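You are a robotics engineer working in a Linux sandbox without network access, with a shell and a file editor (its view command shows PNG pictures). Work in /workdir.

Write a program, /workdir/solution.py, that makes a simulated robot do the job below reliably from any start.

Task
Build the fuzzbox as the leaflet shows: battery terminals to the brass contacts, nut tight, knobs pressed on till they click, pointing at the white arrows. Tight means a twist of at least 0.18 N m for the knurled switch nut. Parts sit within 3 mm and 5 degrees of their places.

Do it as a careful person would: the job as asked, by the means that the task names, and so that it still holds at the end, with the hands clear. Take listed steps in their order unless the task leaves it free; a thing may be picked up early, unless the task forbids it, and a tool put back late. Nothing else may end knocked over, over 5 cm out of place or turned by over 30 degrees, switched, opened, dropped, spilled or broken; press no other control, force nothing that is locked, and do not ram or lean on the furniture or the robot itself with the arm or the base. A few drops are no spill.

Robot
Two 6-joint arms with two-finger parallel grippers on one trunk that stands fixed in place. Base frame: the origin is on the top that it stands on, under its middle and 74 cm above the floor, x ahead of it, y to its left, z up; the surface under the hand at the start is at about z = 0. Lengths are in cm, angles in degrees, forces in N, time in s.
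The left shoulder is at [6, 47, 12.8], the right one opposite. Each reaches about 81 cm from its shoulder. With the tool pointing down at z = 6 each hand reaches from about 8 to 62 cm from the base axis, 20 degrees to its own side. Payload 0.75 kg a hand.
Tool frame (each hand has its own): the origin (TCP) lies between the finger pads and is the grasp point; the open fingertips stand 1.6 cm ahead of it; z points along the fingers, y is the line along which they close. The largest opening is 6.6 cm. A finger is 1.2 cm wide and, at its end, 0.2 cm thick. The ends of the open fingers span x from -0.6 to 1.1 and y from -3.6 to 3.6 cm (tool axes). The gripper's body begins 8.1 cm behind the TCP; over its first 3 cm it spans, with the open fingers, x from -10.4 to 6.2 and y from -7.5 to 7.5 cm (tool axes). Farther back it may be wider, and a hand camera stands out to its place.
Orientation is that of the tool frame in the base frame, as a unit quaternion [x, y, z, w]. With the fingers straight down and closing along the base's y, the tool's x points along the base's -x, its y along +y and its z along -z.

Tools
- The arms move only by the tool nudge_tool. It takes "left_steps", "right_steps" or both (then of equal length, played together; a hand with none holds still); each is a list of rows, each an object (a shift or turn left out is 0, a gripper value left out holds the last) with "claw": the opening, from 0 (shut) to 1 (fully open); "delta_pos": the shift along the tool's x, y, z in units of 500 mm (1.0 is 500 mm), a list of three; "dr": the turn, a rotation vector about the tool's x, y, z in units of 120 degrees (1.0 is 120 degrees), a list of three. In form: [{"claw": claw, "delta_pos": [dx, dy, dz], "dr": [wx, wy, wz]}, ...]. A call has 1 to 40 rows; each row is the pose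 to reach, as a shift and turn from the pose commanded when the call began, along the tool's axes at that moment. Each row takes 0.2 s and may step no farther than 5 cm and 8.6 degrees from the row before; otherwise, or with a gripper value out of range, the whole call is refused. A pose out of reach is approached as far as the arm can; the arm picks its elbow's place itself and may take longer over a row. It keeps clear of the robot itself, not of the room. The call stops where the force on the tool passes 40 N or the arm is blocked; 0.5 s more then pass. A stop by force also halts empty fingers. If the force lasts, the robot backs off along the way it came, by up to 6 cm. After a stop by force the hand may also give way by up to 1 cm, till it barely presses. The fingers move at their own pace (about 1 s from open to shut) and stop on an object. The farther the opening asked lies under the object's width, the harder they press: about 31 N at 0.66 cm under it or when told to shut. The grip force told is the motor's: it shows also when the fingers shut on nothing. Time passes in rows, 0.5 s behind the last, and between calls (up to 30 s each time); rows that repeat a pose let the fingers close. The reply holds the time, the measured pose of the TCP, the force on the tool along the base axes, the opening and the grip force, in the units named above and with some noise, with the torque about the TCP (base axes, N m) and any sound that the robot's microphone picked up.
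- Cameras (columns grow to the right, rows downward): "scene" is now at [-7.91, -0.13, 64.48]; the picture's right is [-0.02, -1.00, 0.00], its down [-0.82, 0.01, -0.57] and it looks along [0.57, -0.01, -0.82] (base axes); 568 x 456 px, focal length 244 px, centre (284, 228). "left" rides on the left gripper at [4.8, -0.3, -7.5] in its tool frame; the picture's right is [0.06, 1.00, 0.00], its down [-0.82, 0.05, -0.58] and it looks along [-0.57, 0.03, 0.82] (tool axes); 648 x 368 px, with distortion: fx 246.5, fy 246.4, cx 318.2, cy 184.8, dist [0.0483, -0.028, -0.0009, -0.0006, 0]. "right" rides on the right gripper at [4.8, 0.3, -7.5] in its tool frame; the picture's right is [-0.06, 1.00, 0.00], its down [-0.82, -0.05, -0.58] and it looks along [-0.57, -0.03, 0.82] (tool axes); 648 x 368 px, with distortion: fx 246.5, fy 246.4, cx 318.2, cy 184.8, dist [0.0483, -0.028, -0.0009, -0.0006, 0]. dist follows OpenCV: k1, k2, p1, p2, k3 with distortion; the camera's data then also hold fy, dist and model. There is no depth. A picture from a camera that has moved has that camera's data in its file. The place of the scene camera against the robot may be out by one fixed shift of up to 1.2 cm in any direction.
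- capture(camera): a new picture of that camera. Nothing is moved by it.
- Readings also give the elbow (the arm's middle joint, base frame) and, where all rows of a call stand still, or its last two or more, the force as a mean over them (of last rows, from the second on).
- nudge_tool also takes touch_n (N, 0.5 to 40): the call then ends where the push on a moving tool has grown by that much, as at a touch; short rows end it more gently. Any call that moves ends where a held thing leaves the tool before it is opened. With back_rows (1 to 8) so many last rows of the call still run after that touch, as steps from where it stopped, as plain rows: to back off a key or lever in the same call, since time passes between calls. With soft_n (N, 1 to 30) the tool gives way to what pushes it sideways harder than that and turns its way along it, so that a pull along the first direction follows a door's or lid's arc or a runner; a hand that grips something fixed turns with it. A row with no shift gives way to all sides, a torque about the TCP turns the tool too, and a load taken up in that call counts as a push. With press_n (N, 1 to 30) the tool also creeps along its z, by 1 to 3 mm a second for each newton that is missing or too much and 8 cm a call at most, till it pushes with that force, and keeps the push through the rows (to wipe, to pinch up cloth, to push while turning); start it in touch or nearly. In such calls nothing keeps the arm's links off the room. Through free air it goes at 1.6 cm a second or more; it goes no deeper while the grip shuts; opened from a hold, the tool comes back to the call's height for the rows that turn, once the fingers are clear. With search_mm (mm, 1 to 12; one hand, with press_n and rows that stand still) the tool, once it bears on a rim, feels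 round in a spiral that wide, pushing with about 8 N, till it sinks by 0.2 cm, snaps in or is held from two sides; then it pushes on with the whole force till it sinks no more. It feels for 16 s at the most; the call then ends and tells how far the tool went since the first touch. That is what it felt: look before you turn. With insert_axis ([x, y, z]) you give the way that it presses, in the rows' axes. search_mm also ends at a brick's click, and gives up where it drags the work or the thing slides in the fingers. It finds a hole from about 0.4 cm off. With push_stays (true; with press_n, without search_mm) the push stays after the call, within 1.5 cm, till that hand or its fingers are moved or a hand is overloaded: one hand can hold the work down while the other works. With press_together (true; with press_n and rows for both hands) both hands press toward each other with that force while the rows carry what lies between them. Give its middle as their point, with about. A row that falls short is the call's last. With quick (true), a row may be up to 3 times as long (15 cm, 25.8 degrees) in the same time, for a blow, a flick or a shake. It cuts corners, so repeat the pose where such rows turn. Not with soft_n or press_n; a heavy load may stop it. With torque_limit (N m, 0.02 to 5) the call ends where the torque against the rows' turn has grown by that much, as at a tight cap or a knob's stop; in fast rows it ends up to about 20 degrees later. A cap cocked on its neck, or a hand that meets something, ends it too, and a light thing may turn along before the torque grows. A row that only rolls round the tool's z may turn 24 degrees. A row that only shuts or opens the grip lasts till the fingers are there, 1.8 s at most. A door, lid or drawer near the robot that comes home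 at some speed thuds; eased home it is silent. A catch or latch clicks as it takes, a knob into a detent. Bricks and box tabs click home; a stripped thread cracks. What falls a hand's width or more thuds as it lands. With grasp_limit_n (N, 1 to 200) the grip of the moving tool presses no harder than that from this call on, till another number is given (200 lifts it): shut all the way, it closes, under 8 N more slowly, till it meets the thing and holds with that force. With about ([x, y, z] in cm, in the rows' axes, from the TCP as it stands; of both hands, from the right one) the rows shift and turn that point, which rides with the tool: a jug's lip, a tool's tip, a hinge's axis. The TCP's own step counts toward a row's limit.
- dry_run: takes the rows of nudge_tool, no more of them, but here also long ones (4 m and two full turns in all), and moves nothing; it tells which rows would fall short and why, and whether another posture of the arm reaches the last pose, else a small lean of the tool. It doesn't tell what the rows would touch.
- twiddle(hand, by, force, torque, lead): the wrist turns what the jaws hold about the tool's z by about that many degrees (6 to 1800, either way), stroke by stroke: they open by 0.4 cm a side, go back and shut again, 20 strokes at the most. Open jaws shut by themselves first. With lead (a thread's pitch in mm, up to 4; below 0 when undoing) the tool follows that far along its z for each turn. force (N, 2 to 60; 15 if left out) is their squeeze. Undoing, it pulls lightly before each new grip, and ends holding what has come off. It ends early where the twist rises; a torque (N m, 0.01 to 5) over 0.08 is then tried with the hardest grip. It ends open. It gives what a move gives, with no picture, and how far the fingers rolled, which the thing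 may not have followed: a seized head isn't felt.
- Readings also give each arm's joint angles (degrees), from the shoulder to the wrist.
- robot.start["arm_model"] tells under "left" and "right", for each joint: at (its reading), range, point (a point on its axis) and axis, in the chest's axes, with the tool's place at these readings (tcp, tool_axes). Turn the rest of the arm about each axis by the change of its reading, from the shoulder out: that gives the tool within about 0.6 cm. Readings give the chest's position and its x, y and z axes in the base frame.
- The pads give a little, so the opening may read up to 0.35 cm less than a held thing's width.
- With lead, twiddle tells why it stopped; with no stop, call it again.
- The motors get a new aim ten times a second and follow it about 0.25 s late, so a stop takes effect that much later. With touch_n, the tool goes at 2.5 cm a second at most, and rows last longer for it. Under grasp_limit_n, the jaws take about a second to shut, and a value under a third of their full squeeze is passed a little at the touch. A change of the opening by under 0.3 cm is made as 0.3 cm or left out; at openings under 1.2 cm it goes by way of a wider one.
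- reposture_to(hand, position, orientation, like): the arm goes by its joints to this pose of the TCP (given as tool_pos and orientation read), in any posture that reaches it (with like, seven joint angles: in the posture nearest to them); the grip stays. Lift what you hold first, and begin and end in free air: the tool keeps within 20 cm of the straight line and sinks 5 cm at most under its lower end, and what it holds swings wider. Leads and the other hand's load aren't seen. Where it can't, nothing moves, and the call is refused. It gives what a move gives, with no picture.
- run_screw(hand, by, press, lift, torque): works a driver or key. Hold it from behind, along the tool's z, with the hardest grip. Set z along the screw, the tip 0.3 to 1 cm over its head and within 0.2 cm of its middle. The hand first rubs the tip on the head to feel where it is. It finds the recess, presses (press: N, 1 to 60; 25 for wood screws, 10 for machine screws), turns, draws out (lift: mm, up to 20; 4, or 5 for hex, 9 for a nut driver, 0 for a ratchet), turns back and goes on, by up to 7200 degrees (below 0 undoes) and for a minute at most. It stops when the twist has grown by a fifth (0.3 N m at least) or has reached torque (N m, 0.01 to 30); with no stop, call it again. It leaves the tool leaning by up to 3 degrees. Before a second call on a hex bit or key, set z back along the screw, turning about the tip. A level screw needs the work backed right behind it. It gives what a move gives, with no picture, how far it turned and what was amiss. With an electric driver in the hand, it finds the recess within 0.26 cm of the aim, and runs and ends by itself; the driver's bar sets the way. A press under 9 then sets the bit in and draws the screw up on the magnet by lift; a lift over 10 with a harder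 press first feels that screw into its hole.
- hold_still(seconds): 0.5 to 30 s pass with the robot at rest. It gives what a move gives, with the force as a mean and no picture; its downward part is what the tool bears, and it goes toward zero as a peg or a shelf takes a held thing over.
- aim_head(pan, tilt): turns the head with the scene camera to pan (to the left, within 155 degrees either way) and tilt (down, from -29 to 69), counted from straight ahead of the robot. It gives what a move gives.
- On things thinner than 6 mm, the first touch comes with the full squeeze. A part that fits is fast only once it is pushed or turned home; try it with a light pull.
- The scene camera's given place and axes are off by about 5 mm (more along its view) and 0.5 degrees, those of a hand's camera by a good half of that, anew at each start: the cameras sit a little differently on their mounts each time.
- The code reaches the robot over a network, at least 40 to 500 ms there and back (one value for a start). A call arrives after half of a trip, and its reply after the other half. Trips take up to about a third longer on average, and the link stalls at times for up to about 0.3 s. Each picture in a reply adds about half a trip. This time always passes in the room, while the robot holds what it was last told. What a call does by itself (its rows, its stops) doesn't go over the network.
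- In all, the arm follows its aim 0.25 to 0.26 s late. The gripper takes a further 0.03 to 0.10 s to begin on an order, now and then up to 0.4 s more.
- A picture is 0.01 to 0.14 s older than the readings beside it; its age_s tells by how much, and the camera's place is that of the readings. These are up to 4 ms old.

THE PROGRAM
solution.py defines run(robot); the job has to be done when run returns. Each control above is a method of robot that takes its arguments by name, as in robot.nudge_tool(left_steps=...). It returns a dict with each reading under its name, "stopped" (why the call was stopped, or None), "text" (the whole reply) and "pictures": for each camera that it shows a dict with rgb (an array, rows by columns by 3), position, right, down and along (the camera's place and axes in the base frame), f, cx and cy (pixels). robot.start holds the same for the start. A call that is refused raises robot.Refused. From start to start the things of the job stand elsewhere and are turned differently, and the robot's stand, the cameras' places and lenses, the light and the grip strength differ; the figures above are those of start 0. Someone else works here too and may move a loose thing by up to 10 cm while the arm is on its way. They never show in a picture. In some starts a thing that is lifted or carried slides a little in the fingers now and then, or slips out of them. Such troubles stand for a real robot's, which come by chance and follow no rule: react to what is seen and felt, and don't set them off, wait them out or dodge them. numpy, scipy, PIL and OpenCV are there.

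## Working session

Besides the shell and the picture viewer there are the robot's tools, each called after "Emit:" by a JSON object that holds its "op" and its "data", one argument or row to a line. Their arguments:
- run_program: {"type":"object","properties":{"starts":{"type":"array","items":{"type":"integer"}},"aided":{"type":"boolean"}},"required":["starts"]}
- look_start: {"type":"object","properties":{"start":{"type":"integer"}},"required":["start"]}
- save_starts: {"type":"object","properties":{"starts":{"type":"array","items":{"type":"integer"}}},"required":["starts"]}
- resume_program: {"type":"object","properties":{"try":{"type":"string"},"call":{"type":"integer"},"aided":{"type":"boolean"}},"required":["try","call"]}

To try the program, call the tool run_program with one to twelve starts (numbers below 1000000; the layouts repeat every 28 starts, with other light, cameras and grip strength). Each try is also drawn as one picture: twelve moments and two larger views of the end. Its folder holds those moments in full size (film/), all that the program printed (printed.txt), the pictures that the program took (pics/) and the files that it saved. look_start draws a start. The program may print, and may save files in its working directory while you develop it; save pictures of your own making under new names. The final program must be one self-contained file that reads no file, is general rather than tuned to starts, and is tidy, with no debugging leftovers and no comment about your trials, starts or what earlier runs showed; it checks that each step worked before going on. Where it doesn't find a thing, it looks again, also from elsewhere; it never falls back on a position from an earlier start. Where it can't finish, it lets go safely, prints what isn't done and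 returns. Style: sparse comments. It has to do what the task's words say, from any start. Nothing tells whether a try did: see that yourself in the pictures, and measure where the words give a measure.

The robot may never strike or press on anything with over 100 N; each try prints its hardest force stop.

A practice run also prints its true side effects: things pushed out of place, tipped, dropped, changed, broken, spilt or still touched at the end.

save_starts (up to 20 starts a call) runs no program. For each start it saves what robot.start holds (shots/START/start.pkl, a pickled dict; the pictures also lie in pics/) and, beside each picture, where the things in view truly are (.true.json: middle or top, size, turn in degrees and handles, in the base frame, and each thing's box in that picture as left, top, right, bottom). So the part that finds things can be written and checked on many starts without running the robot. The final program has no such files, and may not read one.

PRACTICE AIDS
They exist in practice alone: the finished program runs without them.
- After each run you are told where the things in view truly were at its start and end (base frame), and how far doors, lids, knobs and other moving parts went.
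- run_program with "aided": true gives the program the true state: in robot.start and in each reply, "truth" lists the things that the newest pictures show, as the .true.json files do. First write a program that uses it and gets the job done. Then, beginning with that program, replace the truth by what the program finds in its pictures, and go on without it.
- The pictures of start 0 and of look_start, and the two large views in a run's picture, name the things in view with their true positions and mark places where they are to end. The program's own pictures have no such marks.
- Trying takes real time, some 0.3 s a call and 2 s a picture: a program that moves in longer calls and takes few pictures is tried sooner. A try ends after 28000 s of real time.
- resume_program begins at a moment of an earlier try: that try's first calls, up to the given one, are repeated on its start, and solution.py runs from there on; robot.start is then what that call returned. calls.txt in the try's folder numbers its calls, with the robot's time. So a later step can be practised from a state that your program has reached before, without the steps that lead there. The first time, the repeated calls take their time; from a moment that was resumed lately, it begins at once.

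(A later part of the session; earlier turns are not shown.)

View /workdir/runs/003_start4/pics/000_left.png

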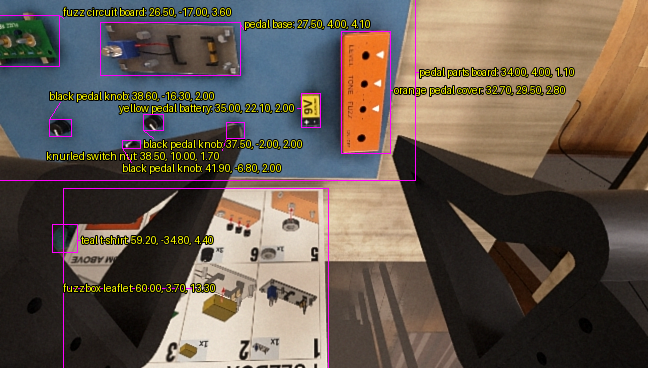

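```bash
cd /workdir; python3 -c "
import pickle,cv2,numpy as np
ims=[]
for s in range(12,28):
    d=pickle.load(open(f'shots/{s}/start.pkl','rb'))
    im=d['pictures']['scene']['rgb'][80:340,110:460,::-1].copy()
    im=cv2.resize(im,None,fx=1.2,fy=1.2,interpolation=cv2.INTER_CUBIC)
    cv2.putText(im,str(s),(5,20),0,0.7,(0,255,255),2)
    ims.append(im)
cv2.imwrite('tmp/a.png',np.vstack([np.hstack(ims[i*4:i*4+4]) for i in range(4)]))
"
```

```text
(no output)
```

View /workdir/tmp/a.png

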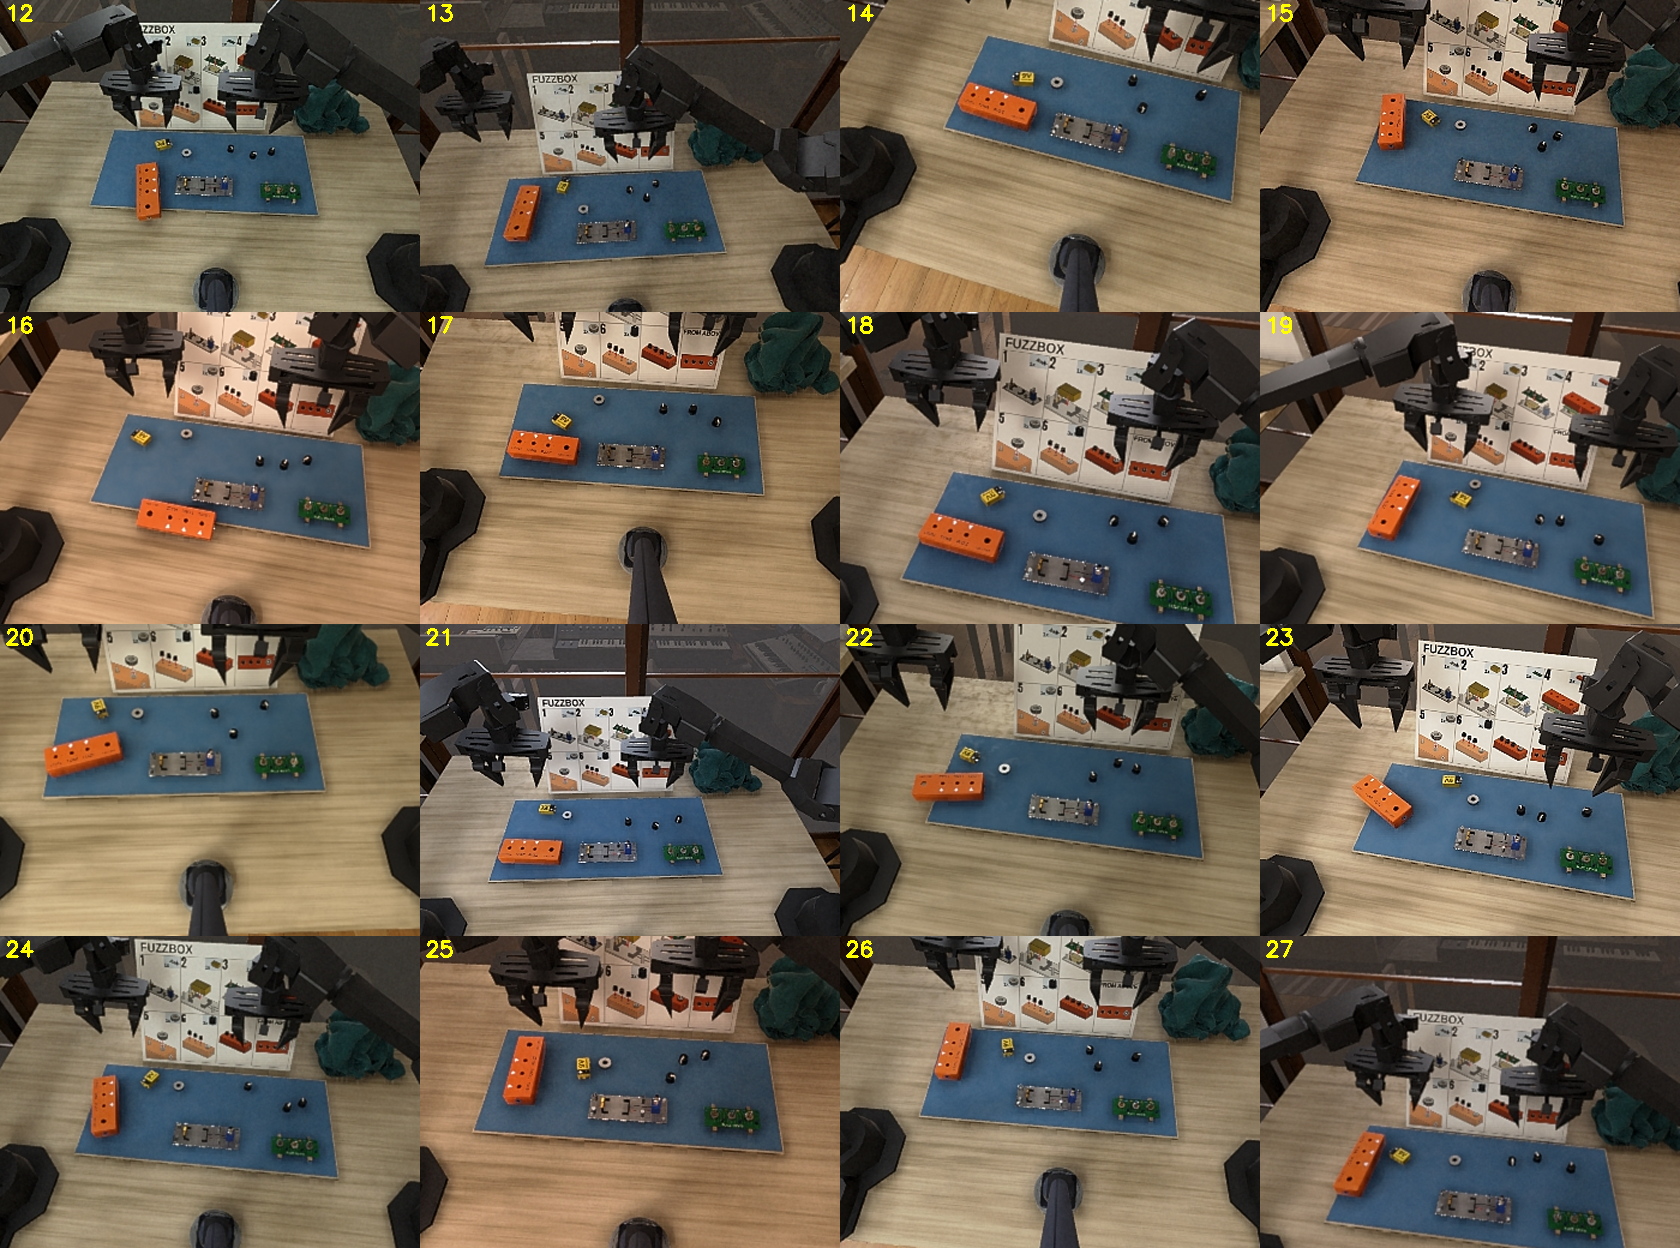

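```bash
cd /workdir; mkdir -p dev; cat > dev/lib0.py <<'EOF'
import numpy as np, cv2, pickle, time
from scipy.spatial.transform import Rotation as Rot

def rv(v): return Rot.from_rotvec(np.radians(v)).as_matrix()
def rz(a): return rv([0,0,a])
def ry(a): return rv([0,a,0])
def rx(a): return rv([a,0,0])
DOWN = np.diag([-1.,1,-1])
def down(yaw=0, pitch=0): return rz(yaw) @ ry(-pitch) @ DOWN

LOG=[]
class Arm:
    def __init__(s, robot, side):
        s.robot=robot; s.side=side; s.take(robot.start)
        s.cp=s.p.copy(); s.cR=s.R.copy()
    def take(s, r):
        s.r=r
        s.p=np.array(r[s.side+'_tool_pos'],float); s.R=Rot.from_quat(r[s.side+'_orientation']).as_matrix()
        s.f=np.array(r[s.side+'_ft_force']); s.w=r[s.side+'_gripper_width']
    def go(s,p=None,R=None,claw=None,step=3.0,astep=8.0,hold=0,**kw):
        p=s.cp if p is None else np.array(p,float); R=s.cR if R is None else R
        w=Rot.from_matrix(s.cR.T@R).as_rotvec(degrees=True); d=s.cR.T@(p-s.cp)
        n=int(max(1,np.ceil(np.linalg.norm(d)/step),np.ceil(np.linalg.norm(w)/astep)))
        rows=[dict(delta_pos=list(d*i/n/50),dr=list(w*i/n/120)) for i in range(1,n+1)]
        rows+= [dict(rows[-1]) for _ in range(hold)]
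        if claw is not None: rows[0]['claw']=claw
        r=s.robot.nudge_tool(**{s.side+'_steps':rows},**kw)
        s.cp=p.copy(); s.cR=R.copy(); s.take(r)
        e=Rot.from_matrix(s.R@s.cR.T).as_rotvec(degrees=True)
        print(s.side,'t',r['clock'],'cmd',np.round(p,2),'err',np.round(s.p-p,2),np.round(e,2),'f',s.f,'w',s.w,'stop',r['stopped'],list(r.get('pictures',{})))
        return r
    def snap(s,cam=None):
        r=s.robot.capture(camera=cam or s.side)
        LOG.append(r)
        return r
EOF
cat dev/lib0.py > solution.py; cat >> solution.py <<'EOF'

def run(robot):
    L=Arm(robot,'left'); R=Arm(robot,'right')
    r=R.go([30,-30,25],down(0)); print(r['text']); print(r.keys())
    r=L.go([30,30,25],down(0))
    r=L.snap('scene'); print(r['text']); print(r.keys())
    # leaflet
    for y in (16,5,-6):
        L.go([46,y,24],down(0,10)); L.snap()
        L.go([48,y,18],down(0,-5)); L.snap()
        L.go([50,y,28],down(0,25)); L.snap()
    L.go([30,10,20],down(0))
    L.go([27.5,4,14],down(0)); L.snap()
    L.go([27.5,8,9],down(0)); L.snap()
    L.go([27.5,4,11],down(0)); L.snap()
    L.go([27.5,0,11],down(0)); L.snap()
    L.go([27.5,4,12],down(-90)); L.snap()
    L.go([27.5,8,10],down(-90)); L.snap()
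    L.go([35,22,8],down(0)); L.snap()
    L.go([33,29,10],down(0)); L.snap()
    L.go([38,10,5],down(0)); L.snap()
    L.go([30,30,25],down(0))
    R.go([26.5,-17,12],down(0)); R.snap()
    R.go([26.5,-17,8],down(0)); R.snap()
    R.go([26.5,-17,9],down(90)); R.snap()
    R.go([27.5,4,12],down(90)); R.snap()
    R.go([27.5,1,10],down(90)); R.snap()
    R.go([37.5,-2,12],down(0))
    R.go([37.5,-2,6],down(0)); R.snap()
    R.go([30,-30,25],down(0))
    pickle.dump(LOG,open('log.pkl','wb'))
EOF
```

```text
(no output)
```

Emit:
{"op": "run_program", "data": {
  "starts": [4],
  "aided": true
}}

```text
start 4: the program ran to its end; ended at 66 s after 55 calls; force stops 0; side effects: none; picture: runs/004_start4/film.png
truly, at the start (base frame, cm): yellow pedal battery middle [35.0, 22.1, 2.0], turned -177.0 degrees; fuzz circuit board middle [26.5, -17.0, 3.6], turned -90.0 degrees; orange pedal cover middle [32.7, 29.5, 2.8], turned 4.0 degrees; knurled switch nut middle [38.5, 10.0, 1.7], turned -90.0 degrees; black pedal knob middle [37.5, -2.0, 2.0], turned -65.0 degrees; black pedal knob middle [41.9, -6.8, 2.0], turned 86.0 degrees; black pedal knob middle [38.6, -16.3, 2.0], turned -95.0 degrees; pedal base middle [27.5, 4.0, 4.1], turned -90.0 degrees; pedal parts board middle [34.0, 4.0, 1.1], turned -90.0 degrees; fuzzbox leaflet middle [60.0, 3.7, 13.3], turned -89.0 degrees; teal t-shirt middle [59.2, -34.8, 4.4], its own corners (two of the hem, then the upper outer ends) [[49.8, -35.6, 0.3], [60.2, -32.9, 0.2], [51.1, -47.6, 1.2], [52.3, -28.8, 0.1]], the middle of its top edge [70.2, -38.0, 0.5], 12% lying open
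truly, at the end (base frame, cm): yellow pedal battery middle [35.0, 22.1, 2.0], turned -177.0 degrees; fuzz circuit board middle [26.5, -17.0, 3.6], turned -90.0 degrees; orange pedal cover middle [32.7, 29.5, 2.8], turned 4.0 degrees; knurled switch nut middle [38.5, 10.0, 1.7], turned -90.0 degrees; black pedal knob middle [37.5, -2.0, 2.0], turned -65.0 degrees; black pedal knob middle [41.9, -6.8, 2.0], turned 86.0 degrees; black pedal knob middle [38.6, -16.3, 2.0], turned -95.0 degrees; teal t-shirt middle [59.2, -34.8, 4.4], its own corners (two of the hem, then the upper outer ends) [[49.8, -35.6, 0.3], [60.2, -32.9, 0.2], [51.1, -47.6, 1.2], [52.3, -28.8, 0.1]], the middle of its top edge [70.2, -38.0, 0.5], 12% lying open; pedal base middle [27.5, 4.0, 4.1], turned -90.0 degrees; rubber stamp middle [47.0, 77.0, 17.2], turned -90.0 degrees; pedal parts board middle [34.0, 4.0, 1.1], turned -90.0 degrees
 -3.039e+01  3.000e-02] f [-4.6  6.6 -4.2] w 6.6 stop None []
left t 18.8 cmd [48. -6. 18.] err [-3.02 11.85 15.44] [ -0.36 -44.99  -0.22] f [-3.6  6.2 -3. ] w 6.6 stop None []
left t 20.8 cmd [50. -6. 28.] err [-10.12  11.29  12.59] [  0.74 -43.81  -0.08] f [ 3.  -8.5  3.9] w 6.6 stop None []
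left t 23.7 cmd [30. 10. 20.] err [ 1.16 11.58  1.64] [  0.71 -44.77  -0.35] f [ 1.4 -5.8  0.4] w 6.6 stop None []
left t 25.1 cmd [27.5  4.  14. ] err [ 6.   12.11  1.97] [  0.24 -44.77   0.35] f [-1.6  4.3  0.1] w 6.6 stop None []
left t 26.8 cmd [27.5  8.   9. ] err [ 9.46 11.59  3.74] [ -0.35 -45.18   0.35] f [ 0.1 -2.   2.6] w 6.6 stop None []
left t 28.4 cmd [27.5  4.  11. ] err [ 7.93 12.14  2.99] [ -0.24 -45.03   0.24] f [-2.6  5.3  0.3] w 6.6 stop None []
left t 29.9 cmd [27.5  0.  11. ] err [ 8.01 12.17  3.11] [ -0.24 -45.03   0.35] f [-1.9  5.5 -0.5] w 6.6 stop None []
left t 33.5 cmd [27.5  4.  12. ] err [ 7.44 11.68  1.75] [  0.75 -44.46   0.08] f [ 1.6 -5.6 -0.1] w 6.6 stop None []
left t 35.1 cmd [27.5  8.  10. ] err [ 8.7  11.54  2.39] [  0.58 -44.46  -0.08] f [ 2.3 -4.8 -0.6] w 6.6 stop None []
left t 38.9 cmd [35. 22.  8.] err [ 8.16 11.75  8.14] [  0.   -43.79  -0.23] f [ 3.4 -2.3 -1.3] w 6.6 stop None []
left t 40.6 cmd [33. 29. 10.] err [ 7.26 11.63  6.42] [ -0.23 -43.79   0.  ] f [ 4.5 -2.5  0.2] w 6.6 stop None []
left t 43.2 cmd [38. 10.  5.] err [ 8.98 12.31 12.07] [ -0.47 -44.56   0.12] f [-4.1  4.6 -0.8] w 6.6 stop None []
left t 46.3 cmd [30. 30. 25.] err [-2.39 11.62  0.63] [ -0.71 -44.92   0.12] f [ 2.4 -2.5  2.2] w 6.6 stop None []
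right t 48.5 cmd [ 26.5 -17.   12. ] err [-0.27 -0.14  0.65] [ 0.8  -0.11  0.  ] f [-0.3  0.1  0.4] w 6.6 stop None []
right t 50.1 cmd [ 26.5 -17.    8. ] err [0.03 0.12 0.81] [ 0.92 -0.57 -0.11] f [1.  0.5 2.7] w 6.6 stop None []
right t 53.6 cmd [ 26.5 -17.    9. ] err [-0.21 -0.22 -0.22] [-0.08  0.08 -0.65] f [-0.3 -1.1 -1.8] w 6.6 stop None []
right t 56.5 cmd [27.5  4.  12. ] err [-0.03 -0.21  0.6 ] [ 0.4  -0.4  -0.08] f [-2.3 -9.2 -2.9] w 6.6 stop None []
right t 58.0 cmd [27.5  1.  10. ] err [-0.2   0.02 -1.18] [-1.54  0.41 -0.16] f [ 4.   9.  -0.3] w 6.6 stop None []
right t 61.6 cmd [37.5 -2.  12. ] err [-0.2   0.    0.55] [ 0.46 -0.34  0.57] f [-4.7 -8.1 -3.1] w 6.6 stop None []
right t 62.8 cmd [37.5 -2.   6. ] err [-0.07  0.12  1.02] [ 0.57 -0.46  0.34] f [1.6 0.1 2.1] w 6.6 stop None []
right t 66.3 cmd [ 30. -30.  25.] err [ 0.24  0.11 -0.25] [0.11 0.11 0.11] f [3.7 2.7 1.2] w 6.6 stop None []
```

```bash
cd /workdir/runs/004_start4; ls . pics; head -c 6000 printed.txt; head -20 calls.txt
```

```text
.:
calls.txt
film
film.png
log.pkl
pics
printed.txt
solution.py

pics:
000_left.json
000_left.png
000_right.json
000_right.png
000_scene.json
000_scene.png
003_scene.json
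003_scene.png
005_left.json
005_left.png
007_left.json
007_left.png
010_left.json
010_left.png
012_left.json
012_left.png
014_left.json
014_left.png
017_left.json
017_left.png
019_left.json
019_left.png
021_left.json
021_left.png
024_left.json
024_left.png
027_left.json
027_left.png
030_left.json
030_left.png
032_left.json
032_left.png
034_left.json
034_left.png
037_left.json
037_left.png
039_left.json
039_left.png
042_left.json
042_left.png
044_left.json
044_left.png
046_left.json
046_left.png
050_right.json
050_right.png
052_right.json
052_right.png
055_right.json
055_right.png
057_right.json
057_right.png
059_right.json
059_right.png
063_right.json
063_right.png
right t 2.5 cmd [ 30. -30.  25.] err [0.14 0.17 0.06] [0.34 0.46 0.  ] f [3.7 3.  1.9] w 6.6 stop None []
clock: 2.5
left_tool_pos: [28.11, 21.6, 31.79]
left_orientation: [0.0, 1.0, 0.004, -0.003]
left_ft_force: [-0.8, 0.8, -0.4]
left_wrist_torque: [-0.12, -0.07, -0.03]
left_gripper_width: 6.6
left_gripper_force: 0.0
left_joint angles: [49.0, -1.5, 0.0, 74.5, 0.0, 107.6, 48.9]
left_elbow: [9.39, 43.11, 43.03]
right_tool_pos: [30.14, -29.83, 25.06]
right_orientation: [0.0, 1.0, 0.003, -0.004]
right_ft_force: [3.7, 3.0, 1.9]
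right_wrist_torque: [0.04, -0.12, -0.01]
right_gripper_width: 6.6
right_gripper_force: 0.1
right_joint angles: [35.0, -11.7, 0.0, 98.6, 0.6, 93.4, 35.1]
right_elbow: [5.8, -47.22, 43.4]
right joints allow a turn about the tool's z of: [140.0, -210.0]
chest position: [-0.01, 0.01, 12.79]
chest axes: [[1.0, 0.0, 0.0], [0.0, 1.0, 0.0], [0.0, 0.0, 1.0]]
head pan, tilt: [1.4, 58.5]
dict_keys(['stopped', 'text', 'clock', 'left_tool_pos', 'left_orientation', 'left_ft_force', 'left_wrist_torque', 'left_gripper_width', 'left_gripper_force', 'left_joint angles', 'left_elbow', 'right_tool_pos', 'right_orientation', 'right_ft_force', 'right_wrist_torque', 'right_gripper_width', 'right_gripper_force', 'right_joint angles', 'right_elbow', "right joints allow a turn about the tool's z of", 'chest position', 'chest axes', 'head pan, tilt', 'truth', 'pictures'])
left t 4.0 cmd [30. 30. 25.] err [ 0.04 -0.27 -0.26] [0.34 0.46 0.  ] f [ 5.1 -4.1  3.3] w 6.6 stop None []
taken
dict_keys(['stopped', 'text', 'taken', 'truth', 'pictures'])
left t 6.8 cmd [46. 16. 24.] err [-0.11  0.55  0.12] [-0.37  0.24  0.31] f [-6.8  5.9 -4.4] w 6.6 stop None []
left t 8.6 cmd [48. 16. 18.] err [-0.02  0.13  0.21] [-0.12 -0.3  -0.11] f [-9.6  6.1 -4.5] w 6.6 stop None []
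left t 10.5 cmd [50. 16. 28.] err [ 0.5  -0.14 -1.57] [ 0.94  1.93 -0.03] f [ 9.1 -7.4  5.3] w 6.6 stop None []
left t 12.3 cmd [46.  5. 24.] err [2.   5.6  2.33] [-0.49 -7.83  0.3 ] f [-4.1  4.6 -1.9] w 6.6 stop None []
left t 13.7 cmd [48.  5. 18.] err [-0.14  5.52  7.94] [-1.200e-01 -2.202e+01  1.000e-02] f [-3.3  3.  -0.4] w 6.6 stop None []
left t 15.7 cmd [50.  5. 28.] err [-3.71  4.98  6.38] [  0.79 -20.28   0.17] f [ 5.8 -8.   5.1] w 6.6 stop None []
left t 17.4 cmd [46. -6. 24.] err [-0.92 11.99  9.42] [ 3.500e-01 -3.039e+01  3.000e-02] f [-4.6  6.6 -4.2] w 6.6 stop None []
left t 18.8 cmd [48. -6. 18.] err [-3.02 11.85 15.44] [ -0.36 -44.99  -0.22] f [-3.6  6.2 -3. ] w 6.6 stop None []
left t 20.8 cmd [50. -6. 28.] err [-10.12  11.29  12.59] [  0.74 -43.81  -0.08] f [ 3.  -8.5  3.9] w 6.6 stop None []
left t 23.7 cmd [30. 10. 20.] err [ 1.16 11.58  1.64] [  0.71 -44.77  -0.35] f [ 1.4 -5.8  0.4] w 6.6 stop None []
left t 25.1 cmd [27.5  4.  14. ] err [ 6.   12.11  1.97] [  0.24 -44.77   0.35] f [-1.6  4.3  0.1] w 6.6 stop None []
left t 26.8 cmd [27.5  8.   9. ] err [ 9.46 11.59  3.74] [ -0.35 -45.18   0.35] f [ 0.1 -2.   2.6] w 6.6 stop None []
left t 28.4 cmd [27.5  4.  11. ] err [ 7.93 12.14  2.99] [ -0.24 -45.03   0.24] f [-2.6  5.3  0.3] w 6.6 stop None []
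left t 29.9 cmd [27.5  0.  11. ] err [ 8.01 12.17  3.11] [ -0.24 -45.03   0.35] f [-1.9  5.5 -0.5] w 6.6 stop None []
left t 33.5 cmd [27.5  4.  12. ] err [ 7.44 11.68  1.75] [  0.75 -44.46   0.08] f [ 1.6 -5.6 -0.1] w 6.6 stop None []
left t 35.1 cmd [27.5  8.  10. ] err [ 8.7  11.54  2.39] [  0.58 -44.46  -0.08] f [ 2.3 -4.8 -0.6] w 6.6 stop None []
left t 38.9 cmd [35. 22.  8.] err [ 8.16 11.75  8.14] [  0.   -43.79  -0.23] f [ 3.4 -2.3 -1.3] w 6.6 stop None []
left t 40.6 cmd [33. 29. 10.] err [ 7.26 11.63  6.42] [ -0.23 -43.79   0.  ] f [ 4.5 -2.5  0.2] w 6.6 stop None []
left t 43.2 cmd [38. 10.  5.] err [ 8.98 12.31 12.07] [ -0.47 -44.56   0.12] f [-4.1  4.6 -0.8] w 6.6 stop None []
left t 46.3 cmd [30. 30. 25.] err [-2.39 11.62  0.63] [ -0.71 -44.92   0.12] f [ 2.4 -2.5  2.2] w 6.6 stop None []
right t 48.5 cmd [ 26.5 -17.   12. ] err [-0.27 -0.14  0.65] [ 0.8  -0.11  0.  ] f [-0.3  0.1  0.4] w 6.6 stop None []
right t 50.1 cmd [ 26.5 -17.    8. ] err [0.03 0.12 0.81] [ 0.92 -0.57 -0.11] f [1.  0.5 2.7] w 6.6 stop None []
right t 53.6 cmd [ 26.5 -17.    9. ] err [-0.21 -0.22 -0.22] [-0.08  0.08 -0.65] f [-0.3 -1.1 -1.8] w 6.6 stop None []
right t 56.5 cmd [27.5  4.  12. ] err [-0.03 -0.21  0.6 ] [ 0.4  -0.4  -0.08] f [-2.3 -9.2 -2.9] w 6.6 stop None []
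right t 58.0 cmd [27.5  1.  10. ] err [-0.2   0.02 -1.18] [-1.54  0.41 -0.16] f [ 4.   9.  -0.3] w 6.6 stop None []
right t 61.6 cmd [37.5 -2.  12. ] err [-0.2   0.    0.55] [ 0.46 -0.34  0.57] f [-4.7 -8.1 -3.1] w 6.6 stop None []
right t 62.8 cmd [37.5 -2.   6. ] err [-0.07  0.12  1.02] [ 0.57 -0.46  0.34] f [1.6 0.1 2.1] w 6.6 stop None []
right t 66.3 cmd [ 30. -30.  25.] err [ 0.24  0.11 -0.25] [0.11 0.11 0.11] f [3.7 2.7 1.2] w 6.6 stop None []
1 2.5 s nudge_tool
2 4.0 s nudge_tool
3 4.3 s capture
4 6.8 s nudge_tool
5 7.1 s capture
6 8.6 s nudge_tool
7 8.8 s capture
8 10.5 s nudge_tool
9 10.8 s capture
10 12.3 s nudge_tool
11 12.6 s capture
12 13.7 s nudge_tool
13 13.9 s capture
14 15.7 s nudge_tool
15 15.9 s capture
16 17.4 s nudge_tool
17 17.7 s capture
18 18.8 s nudge_tool
19 19.1 s capture
20 20.8 s nudge_tool
```

View /workdir/runs/004_start4/film.png

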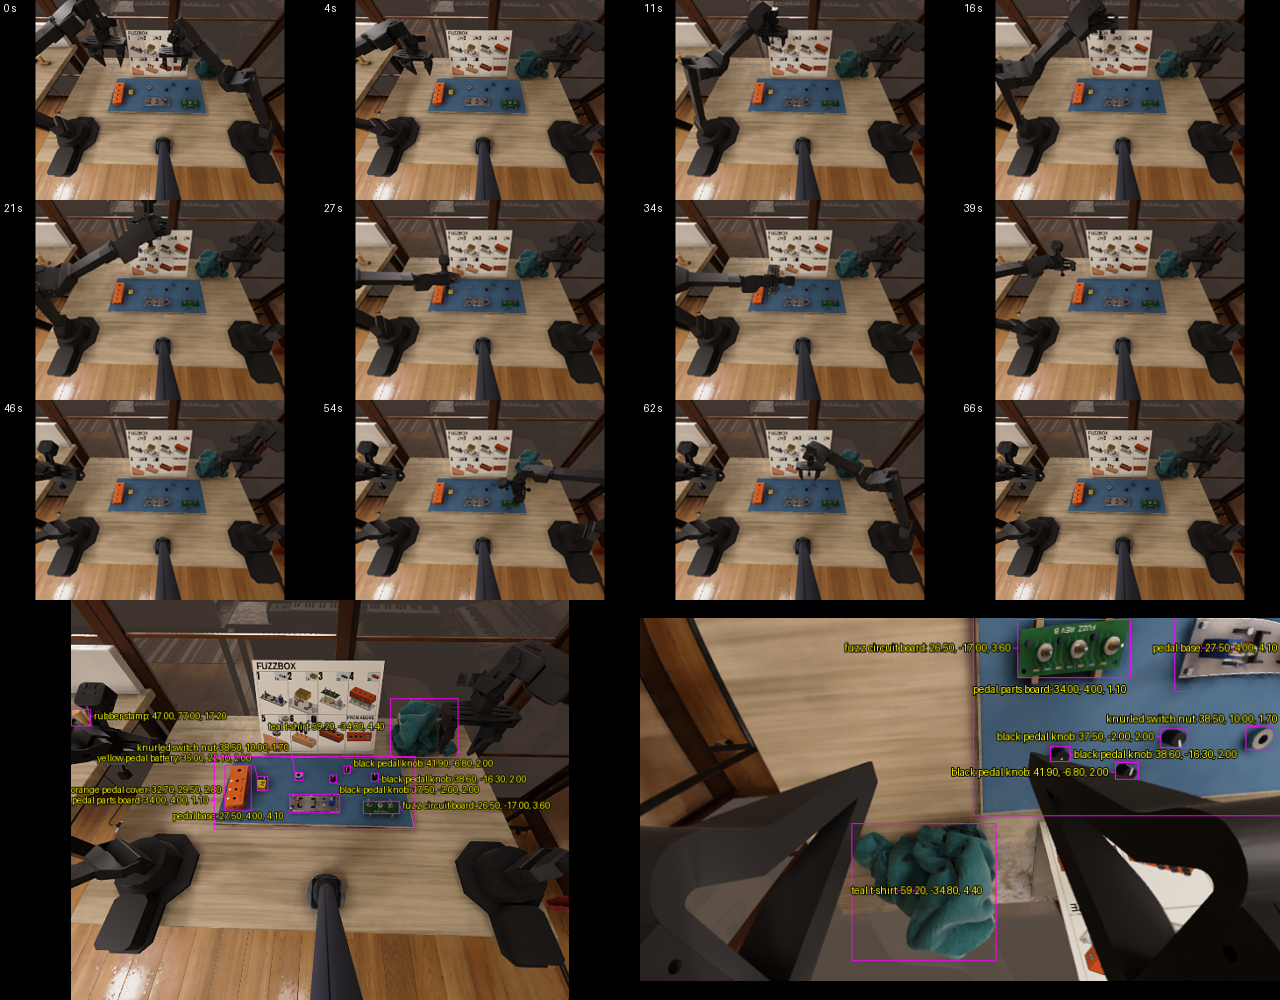

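```bash
cd /workdir; cat > dev/mont.py <<'EOF'
import sys,cv2,numpy as np,glob,os
def mont(files,cols=2,scale=1.0,rot=False,out='/workdir/tmp/a.png',crop=None):
    ims=[]
    for f in files:
        im=cv2.imread(f) if isinstance(f,str) else f
        if crop: im=im[crop[1]:crop[3],crop[0]:crop[2]]
        if rot: im=im[::-1,::-1]
        im=cv2.resize(im,None,fx=scale,fy=scale,interpolation=cv2.INTER_CUBIC)
        if isinstance(f,str): cv2.putText(im,os.path.basename(f)[:-4],(5,18),0,0.55,(0,255,255),1)
        ims.append(im)
    h=max(i.shape[0] for i in ims); w=max(i.shape[1] for i in ims)
    ims=[cv2.copyMakeBorder(i,0,h-i.shape[0],0,w-i.shape[1],0) for i in ims]
    while len(ims)%cols: ims.append(np.zeros_like(ims[0]))
    cv2.imwrite(out,np.vstack([np.hstack(ims[i:i+cols]) for i in range(0,len(ims),cols)]))
if __name__=='__main__':
    import argparse
    a=argparse.ArgumentParser(); a.add_argument('run'); a.add_argument('n',nargs='+'); a.add_argument('-c',type=int,default=2); a.add_argument('-s',type=float,default=1.0); a.add_argument('-r',action='store_true'); a.add_argument('-o',default='/workdir/tmp/a.png'); a.add_argument('-k',type=int,nargs=4)
    a=a.parse_args()
    d=glob.glob(f'/workdir/runs/{int(a.run):03d}_*')[0]
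    fs=[]
    for n in a.n: fs+=sorted(glob.glob(f'{d}/pics/{int(n):03d}_*.png'))
    mont(fs,a.c,a.s,a.r,a.o,a.k)
EOF
python3 dev/mont.py 4 5 10 12 14 17 19 -r -s 1.4; python3 dev/mont.py 4 50 52 55 57 59 63 -s 1.4 -o tmp/b.png
```

```text
(no output)
```

View /workdir/tmp/a.png

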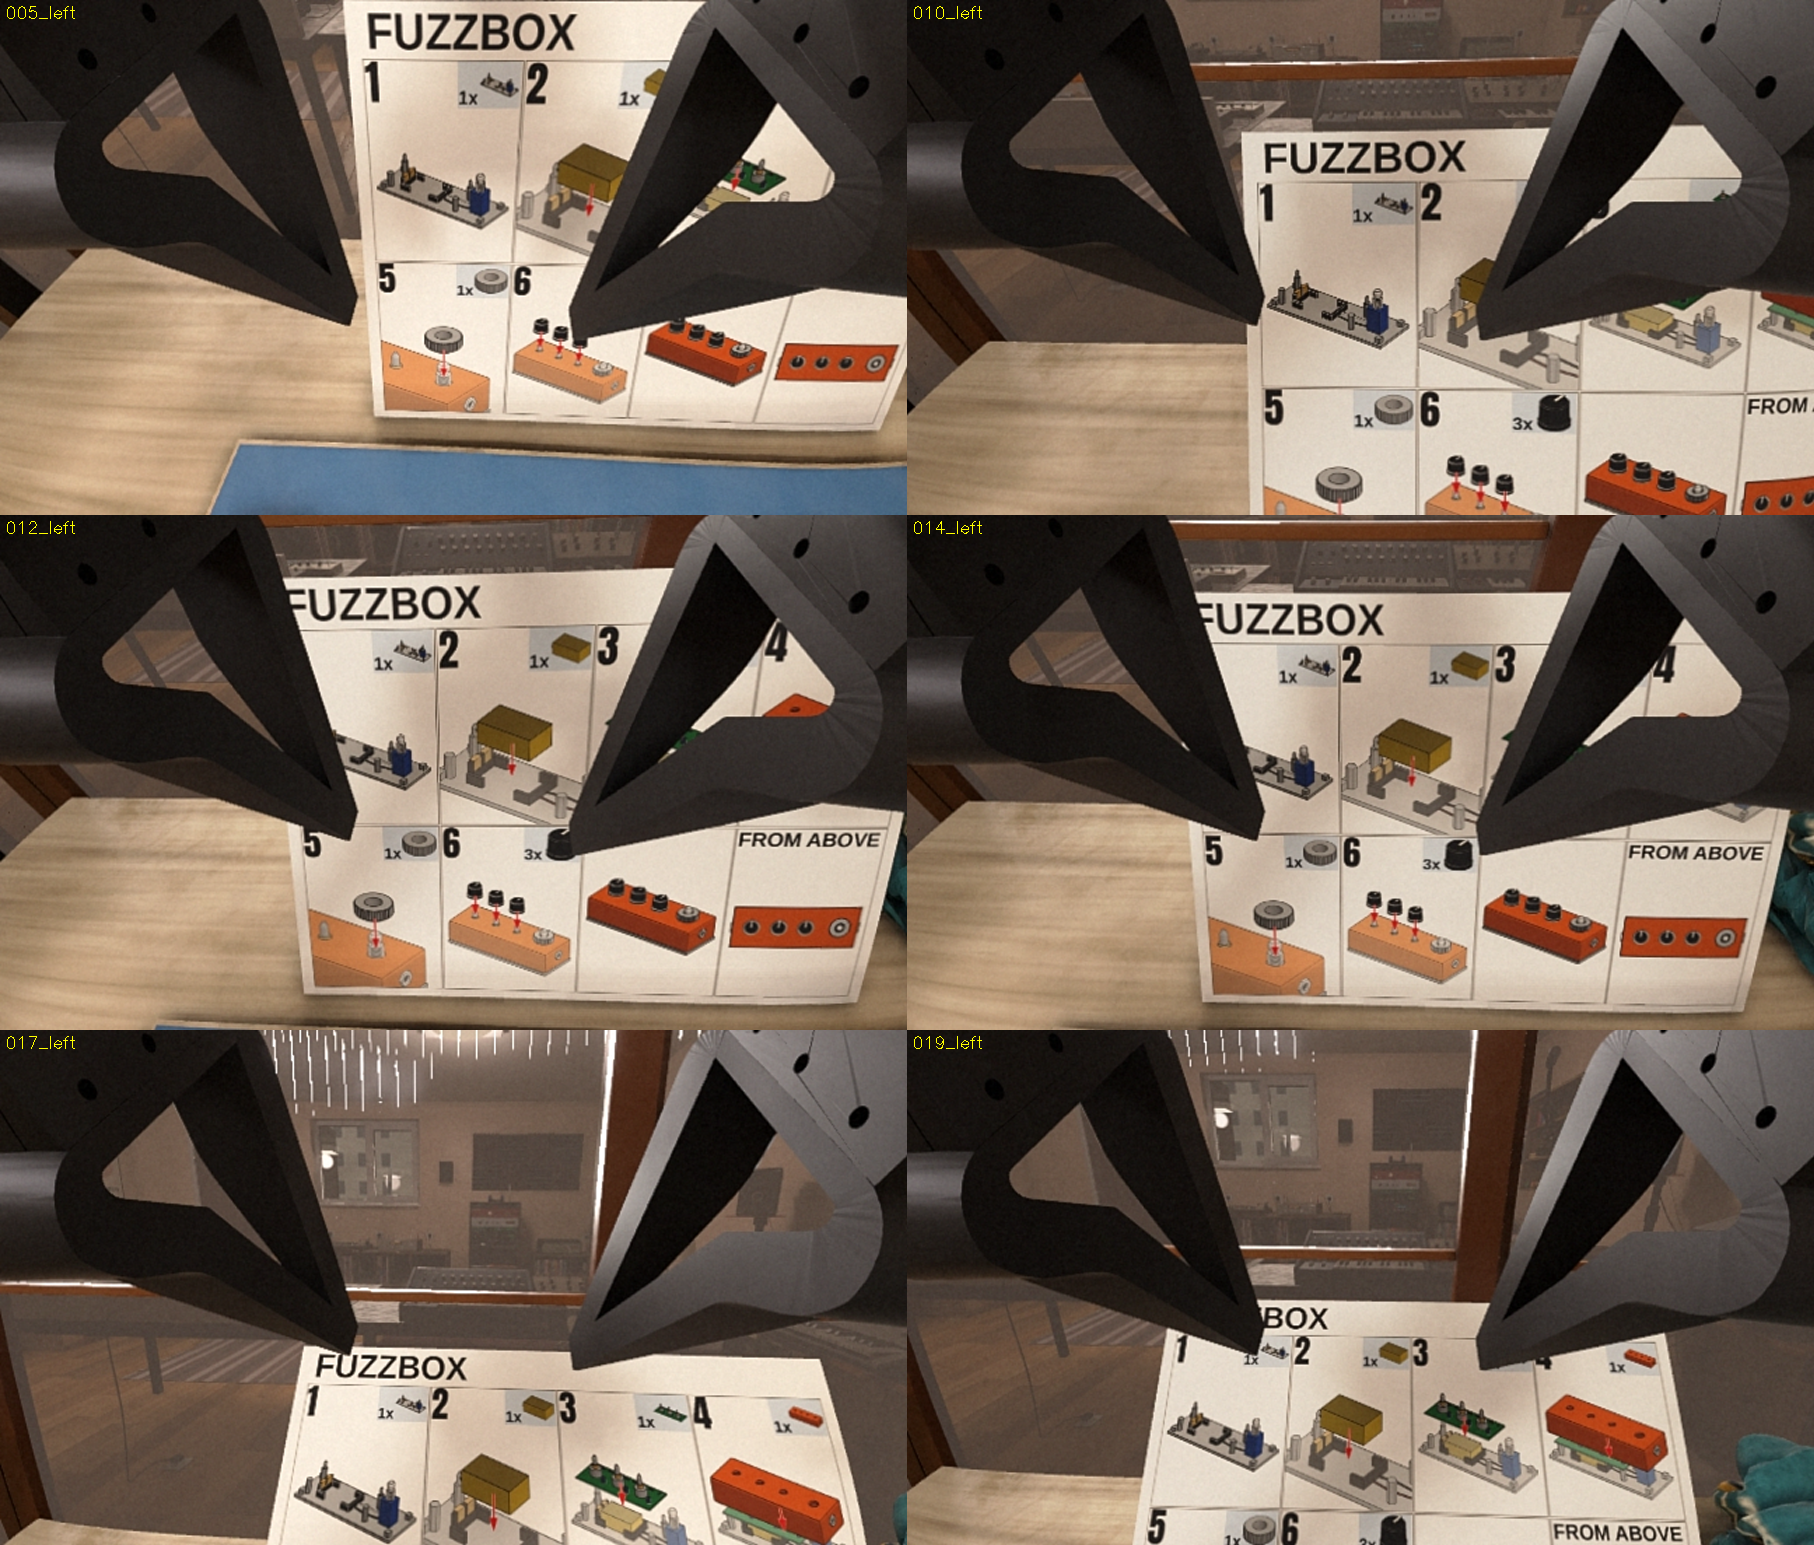

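View /workdir/tmp/b.png

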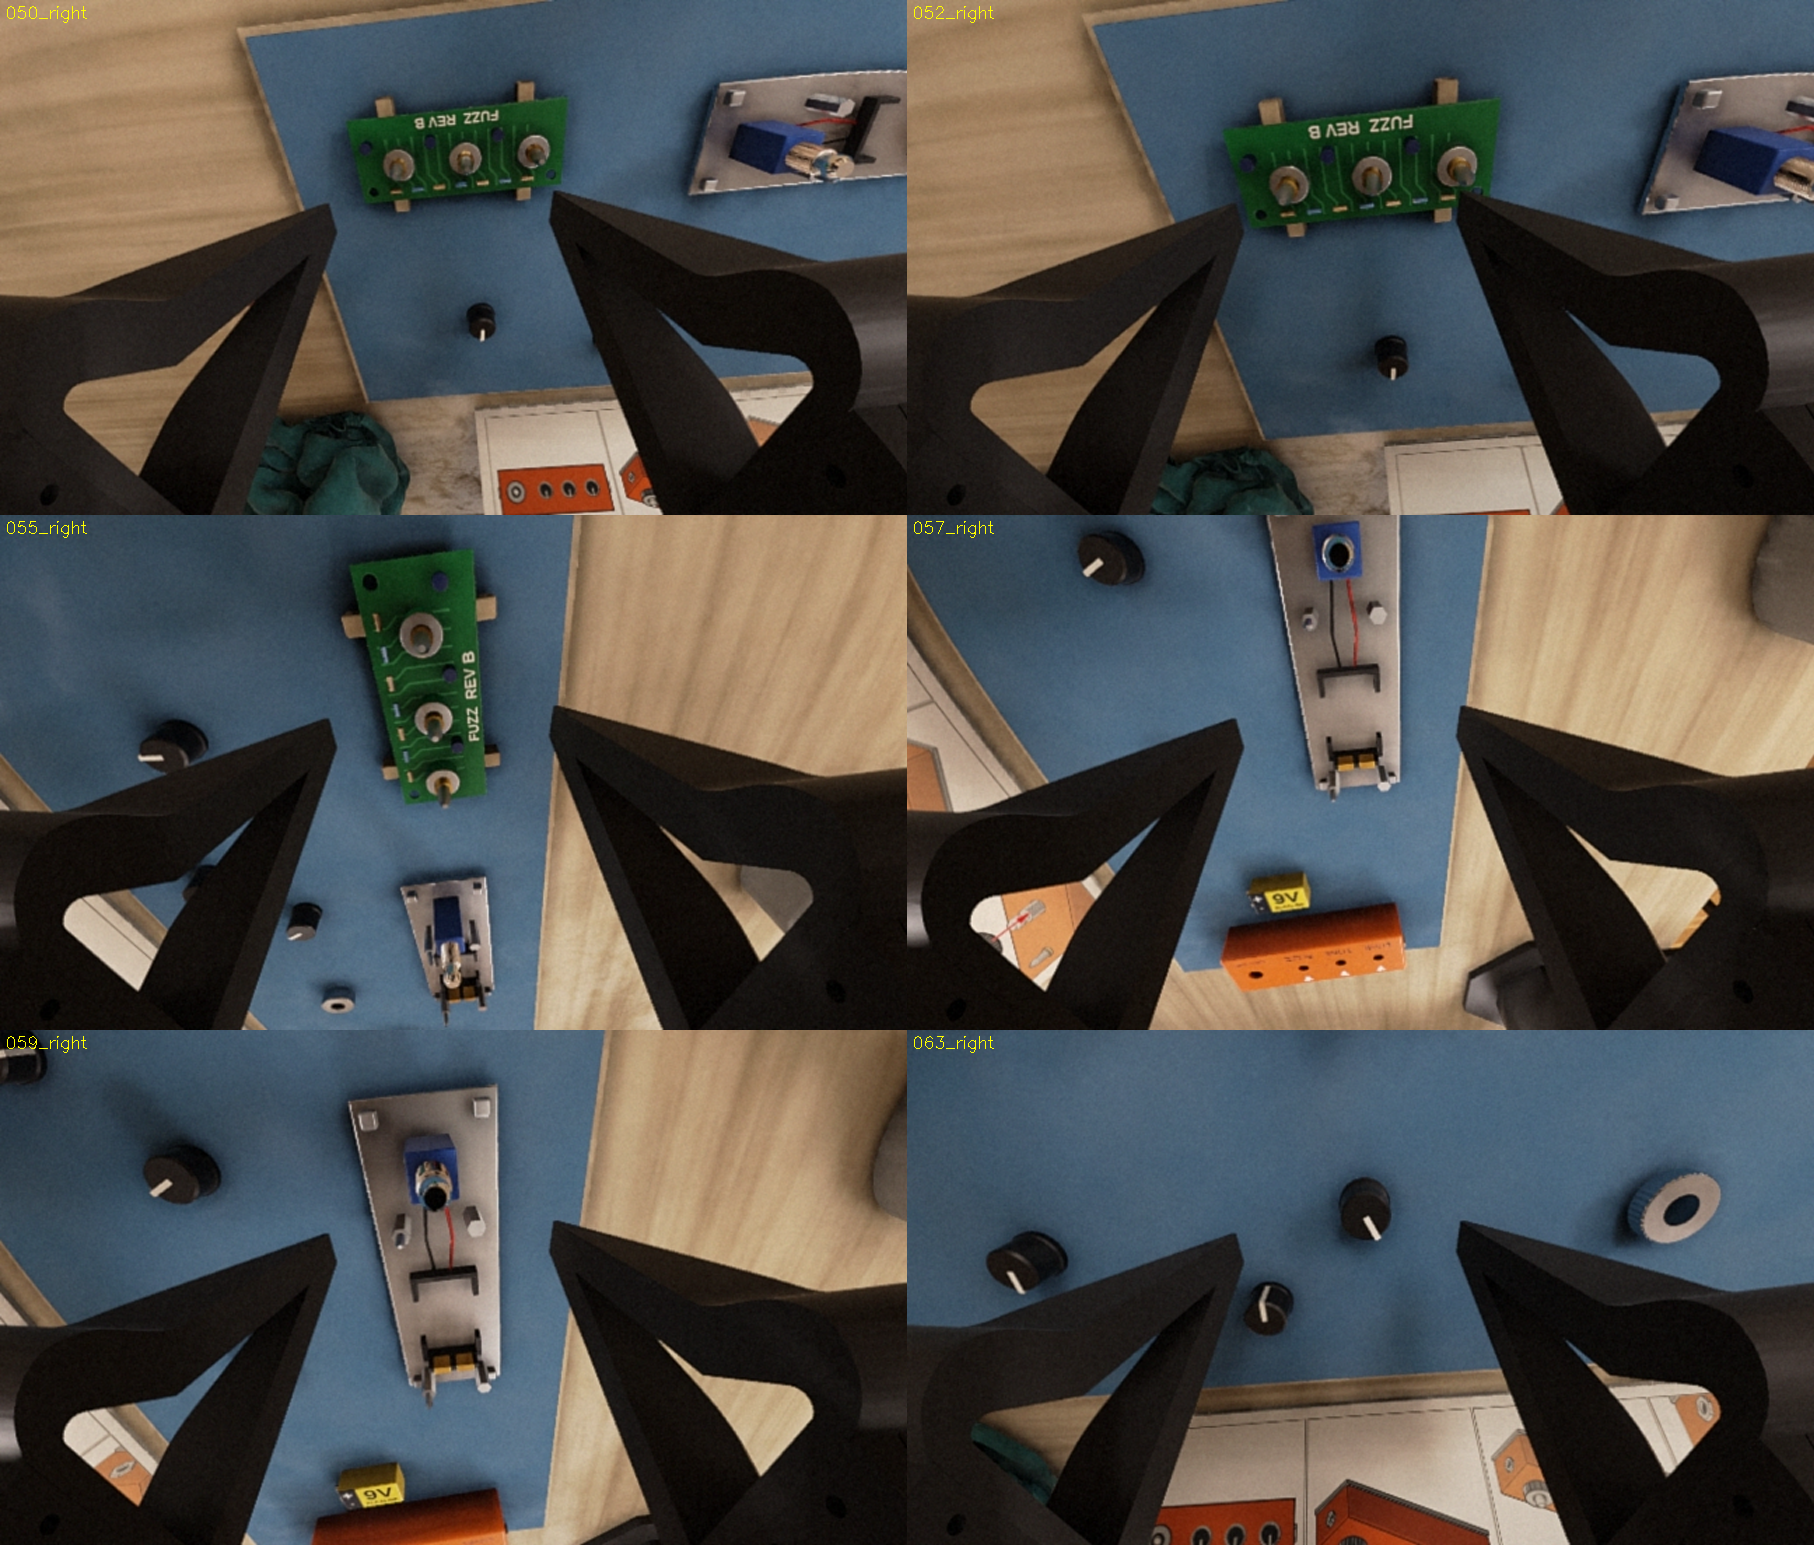

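```bash
cd /workdir
cat >> dev/lib0.py <<'EOF'

class Kin:
    IDX=[0,1,3,4,5,6]
    def __init__(s,start,side):
        m=start['arm_model'][side]; I=s.IDX
        s.q0=np.array(m['at'])[I]; s.pt=np.array(m['point'])[I]+[0,0,12.8]; s.ax=np.array(m['axis'])[I]
        s.ax/=np.linalg.norm(s.ax,axis=1)[:,None]
        s.tcp=np.array(m['tcp'])+[0,0,12.8]; s.R0=Rot.from_matrix(np.array(m['tool_axes']).T).as_matrix()
        s.rng=np.array(m['range'])[I]
    def fk(s,q,jac=False):
        R=np.eye(3); t=np.zeros(3); A=[];P=[]
        for i in range(6):
            A.append(R@s.ax[i]); P.append(R@s.pt[i]+t)
            Ri=rv(s.ax[i]*(q[i]-s.q0[i])); t=t+R@(s.pt[i]-Ri@s.pt[i]); R=R@Ri
        p=R@s.tcp+t; Rt=R@s.R0
        if not jac: return p,Rt
        A=np.array(A);P=np.array(P)
        return p,Rt,np.vstack([np.cross(A,p-P).T*np.pi/180,A.T])
    def ik(s,p,R,q):
        q=np.array(q,float)
        for _ in range(30):
            p1,R1,J=s.fk(q,True)
            e=np.r_[p-p1,Rot.from_matrix(R@R1.T).as_rotvec(degrees=True)]
            dq=np.linalg.solve(J.T@J+1e-6*np.eye(6),J.T@e); q+=dq*min(1,20/np.abs(dq).max())
            if np.abs(dq).max()<1e-4: break
        return q
EOF
cat dev/lib0.py > solution.py; cat >> solution.py <<'EOF'

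def run(robot):
    L=Arm(robot,'left'); R=Arm(robot,'right')
    out=[]
    R.go([30,-30,25],down(0))
    r=robot.reposture_to(hand='left',position=[27.5,4,16],orientation=[0,1,0,0]); print(r['text'])
    L.take(r); L.cp=np.array([27.5,4,16.]); L.cR=down(0)
    K=Kin(robot.start,'left')
    def q(): return np.array(L.r['left_joint angles'])[K.IDX]
    qc=K.ik(L.cp,L.cR,q()); q0=qc.copy()
    print(qc,q())
    def goq(qq,**kw):
        p,Rm=K.fk(qq); r=L.go(p,Rm,**kw)
        print('   qc',np.round(qq-q0,2),'q',np.round(K.ik(L.p,L.R,q())-q0,2),np.round(q()-q0,1),r['left_wrist_torque'])
        out.append((qq.copy(),r))
    for d in [.3,.6,.9,1.2,1.5,1.8,2.1,2.4,2.4,2.1,1.8,1.5,1.2,.9,.6,.3,0,-.3,-.6,-1,-2,-2,-1,0,0,3,0,-3,0]:
        goq(q0+d*np.array([1,1,1,1,1,1.]))
    r=robot.hold_still(seconds=5); print(r['text'])
    print(robot.dry_run(left_steps=[dict(delta_pos=[0,0,0.01])])['text'])
    print(robot.dry_run(left_steps=[dict(delta_pos=[-1,0,0.01])])['text'])
    pickle.dump(out,open('log.pkl','wb'))
EOF
```

```text
(no output)
```

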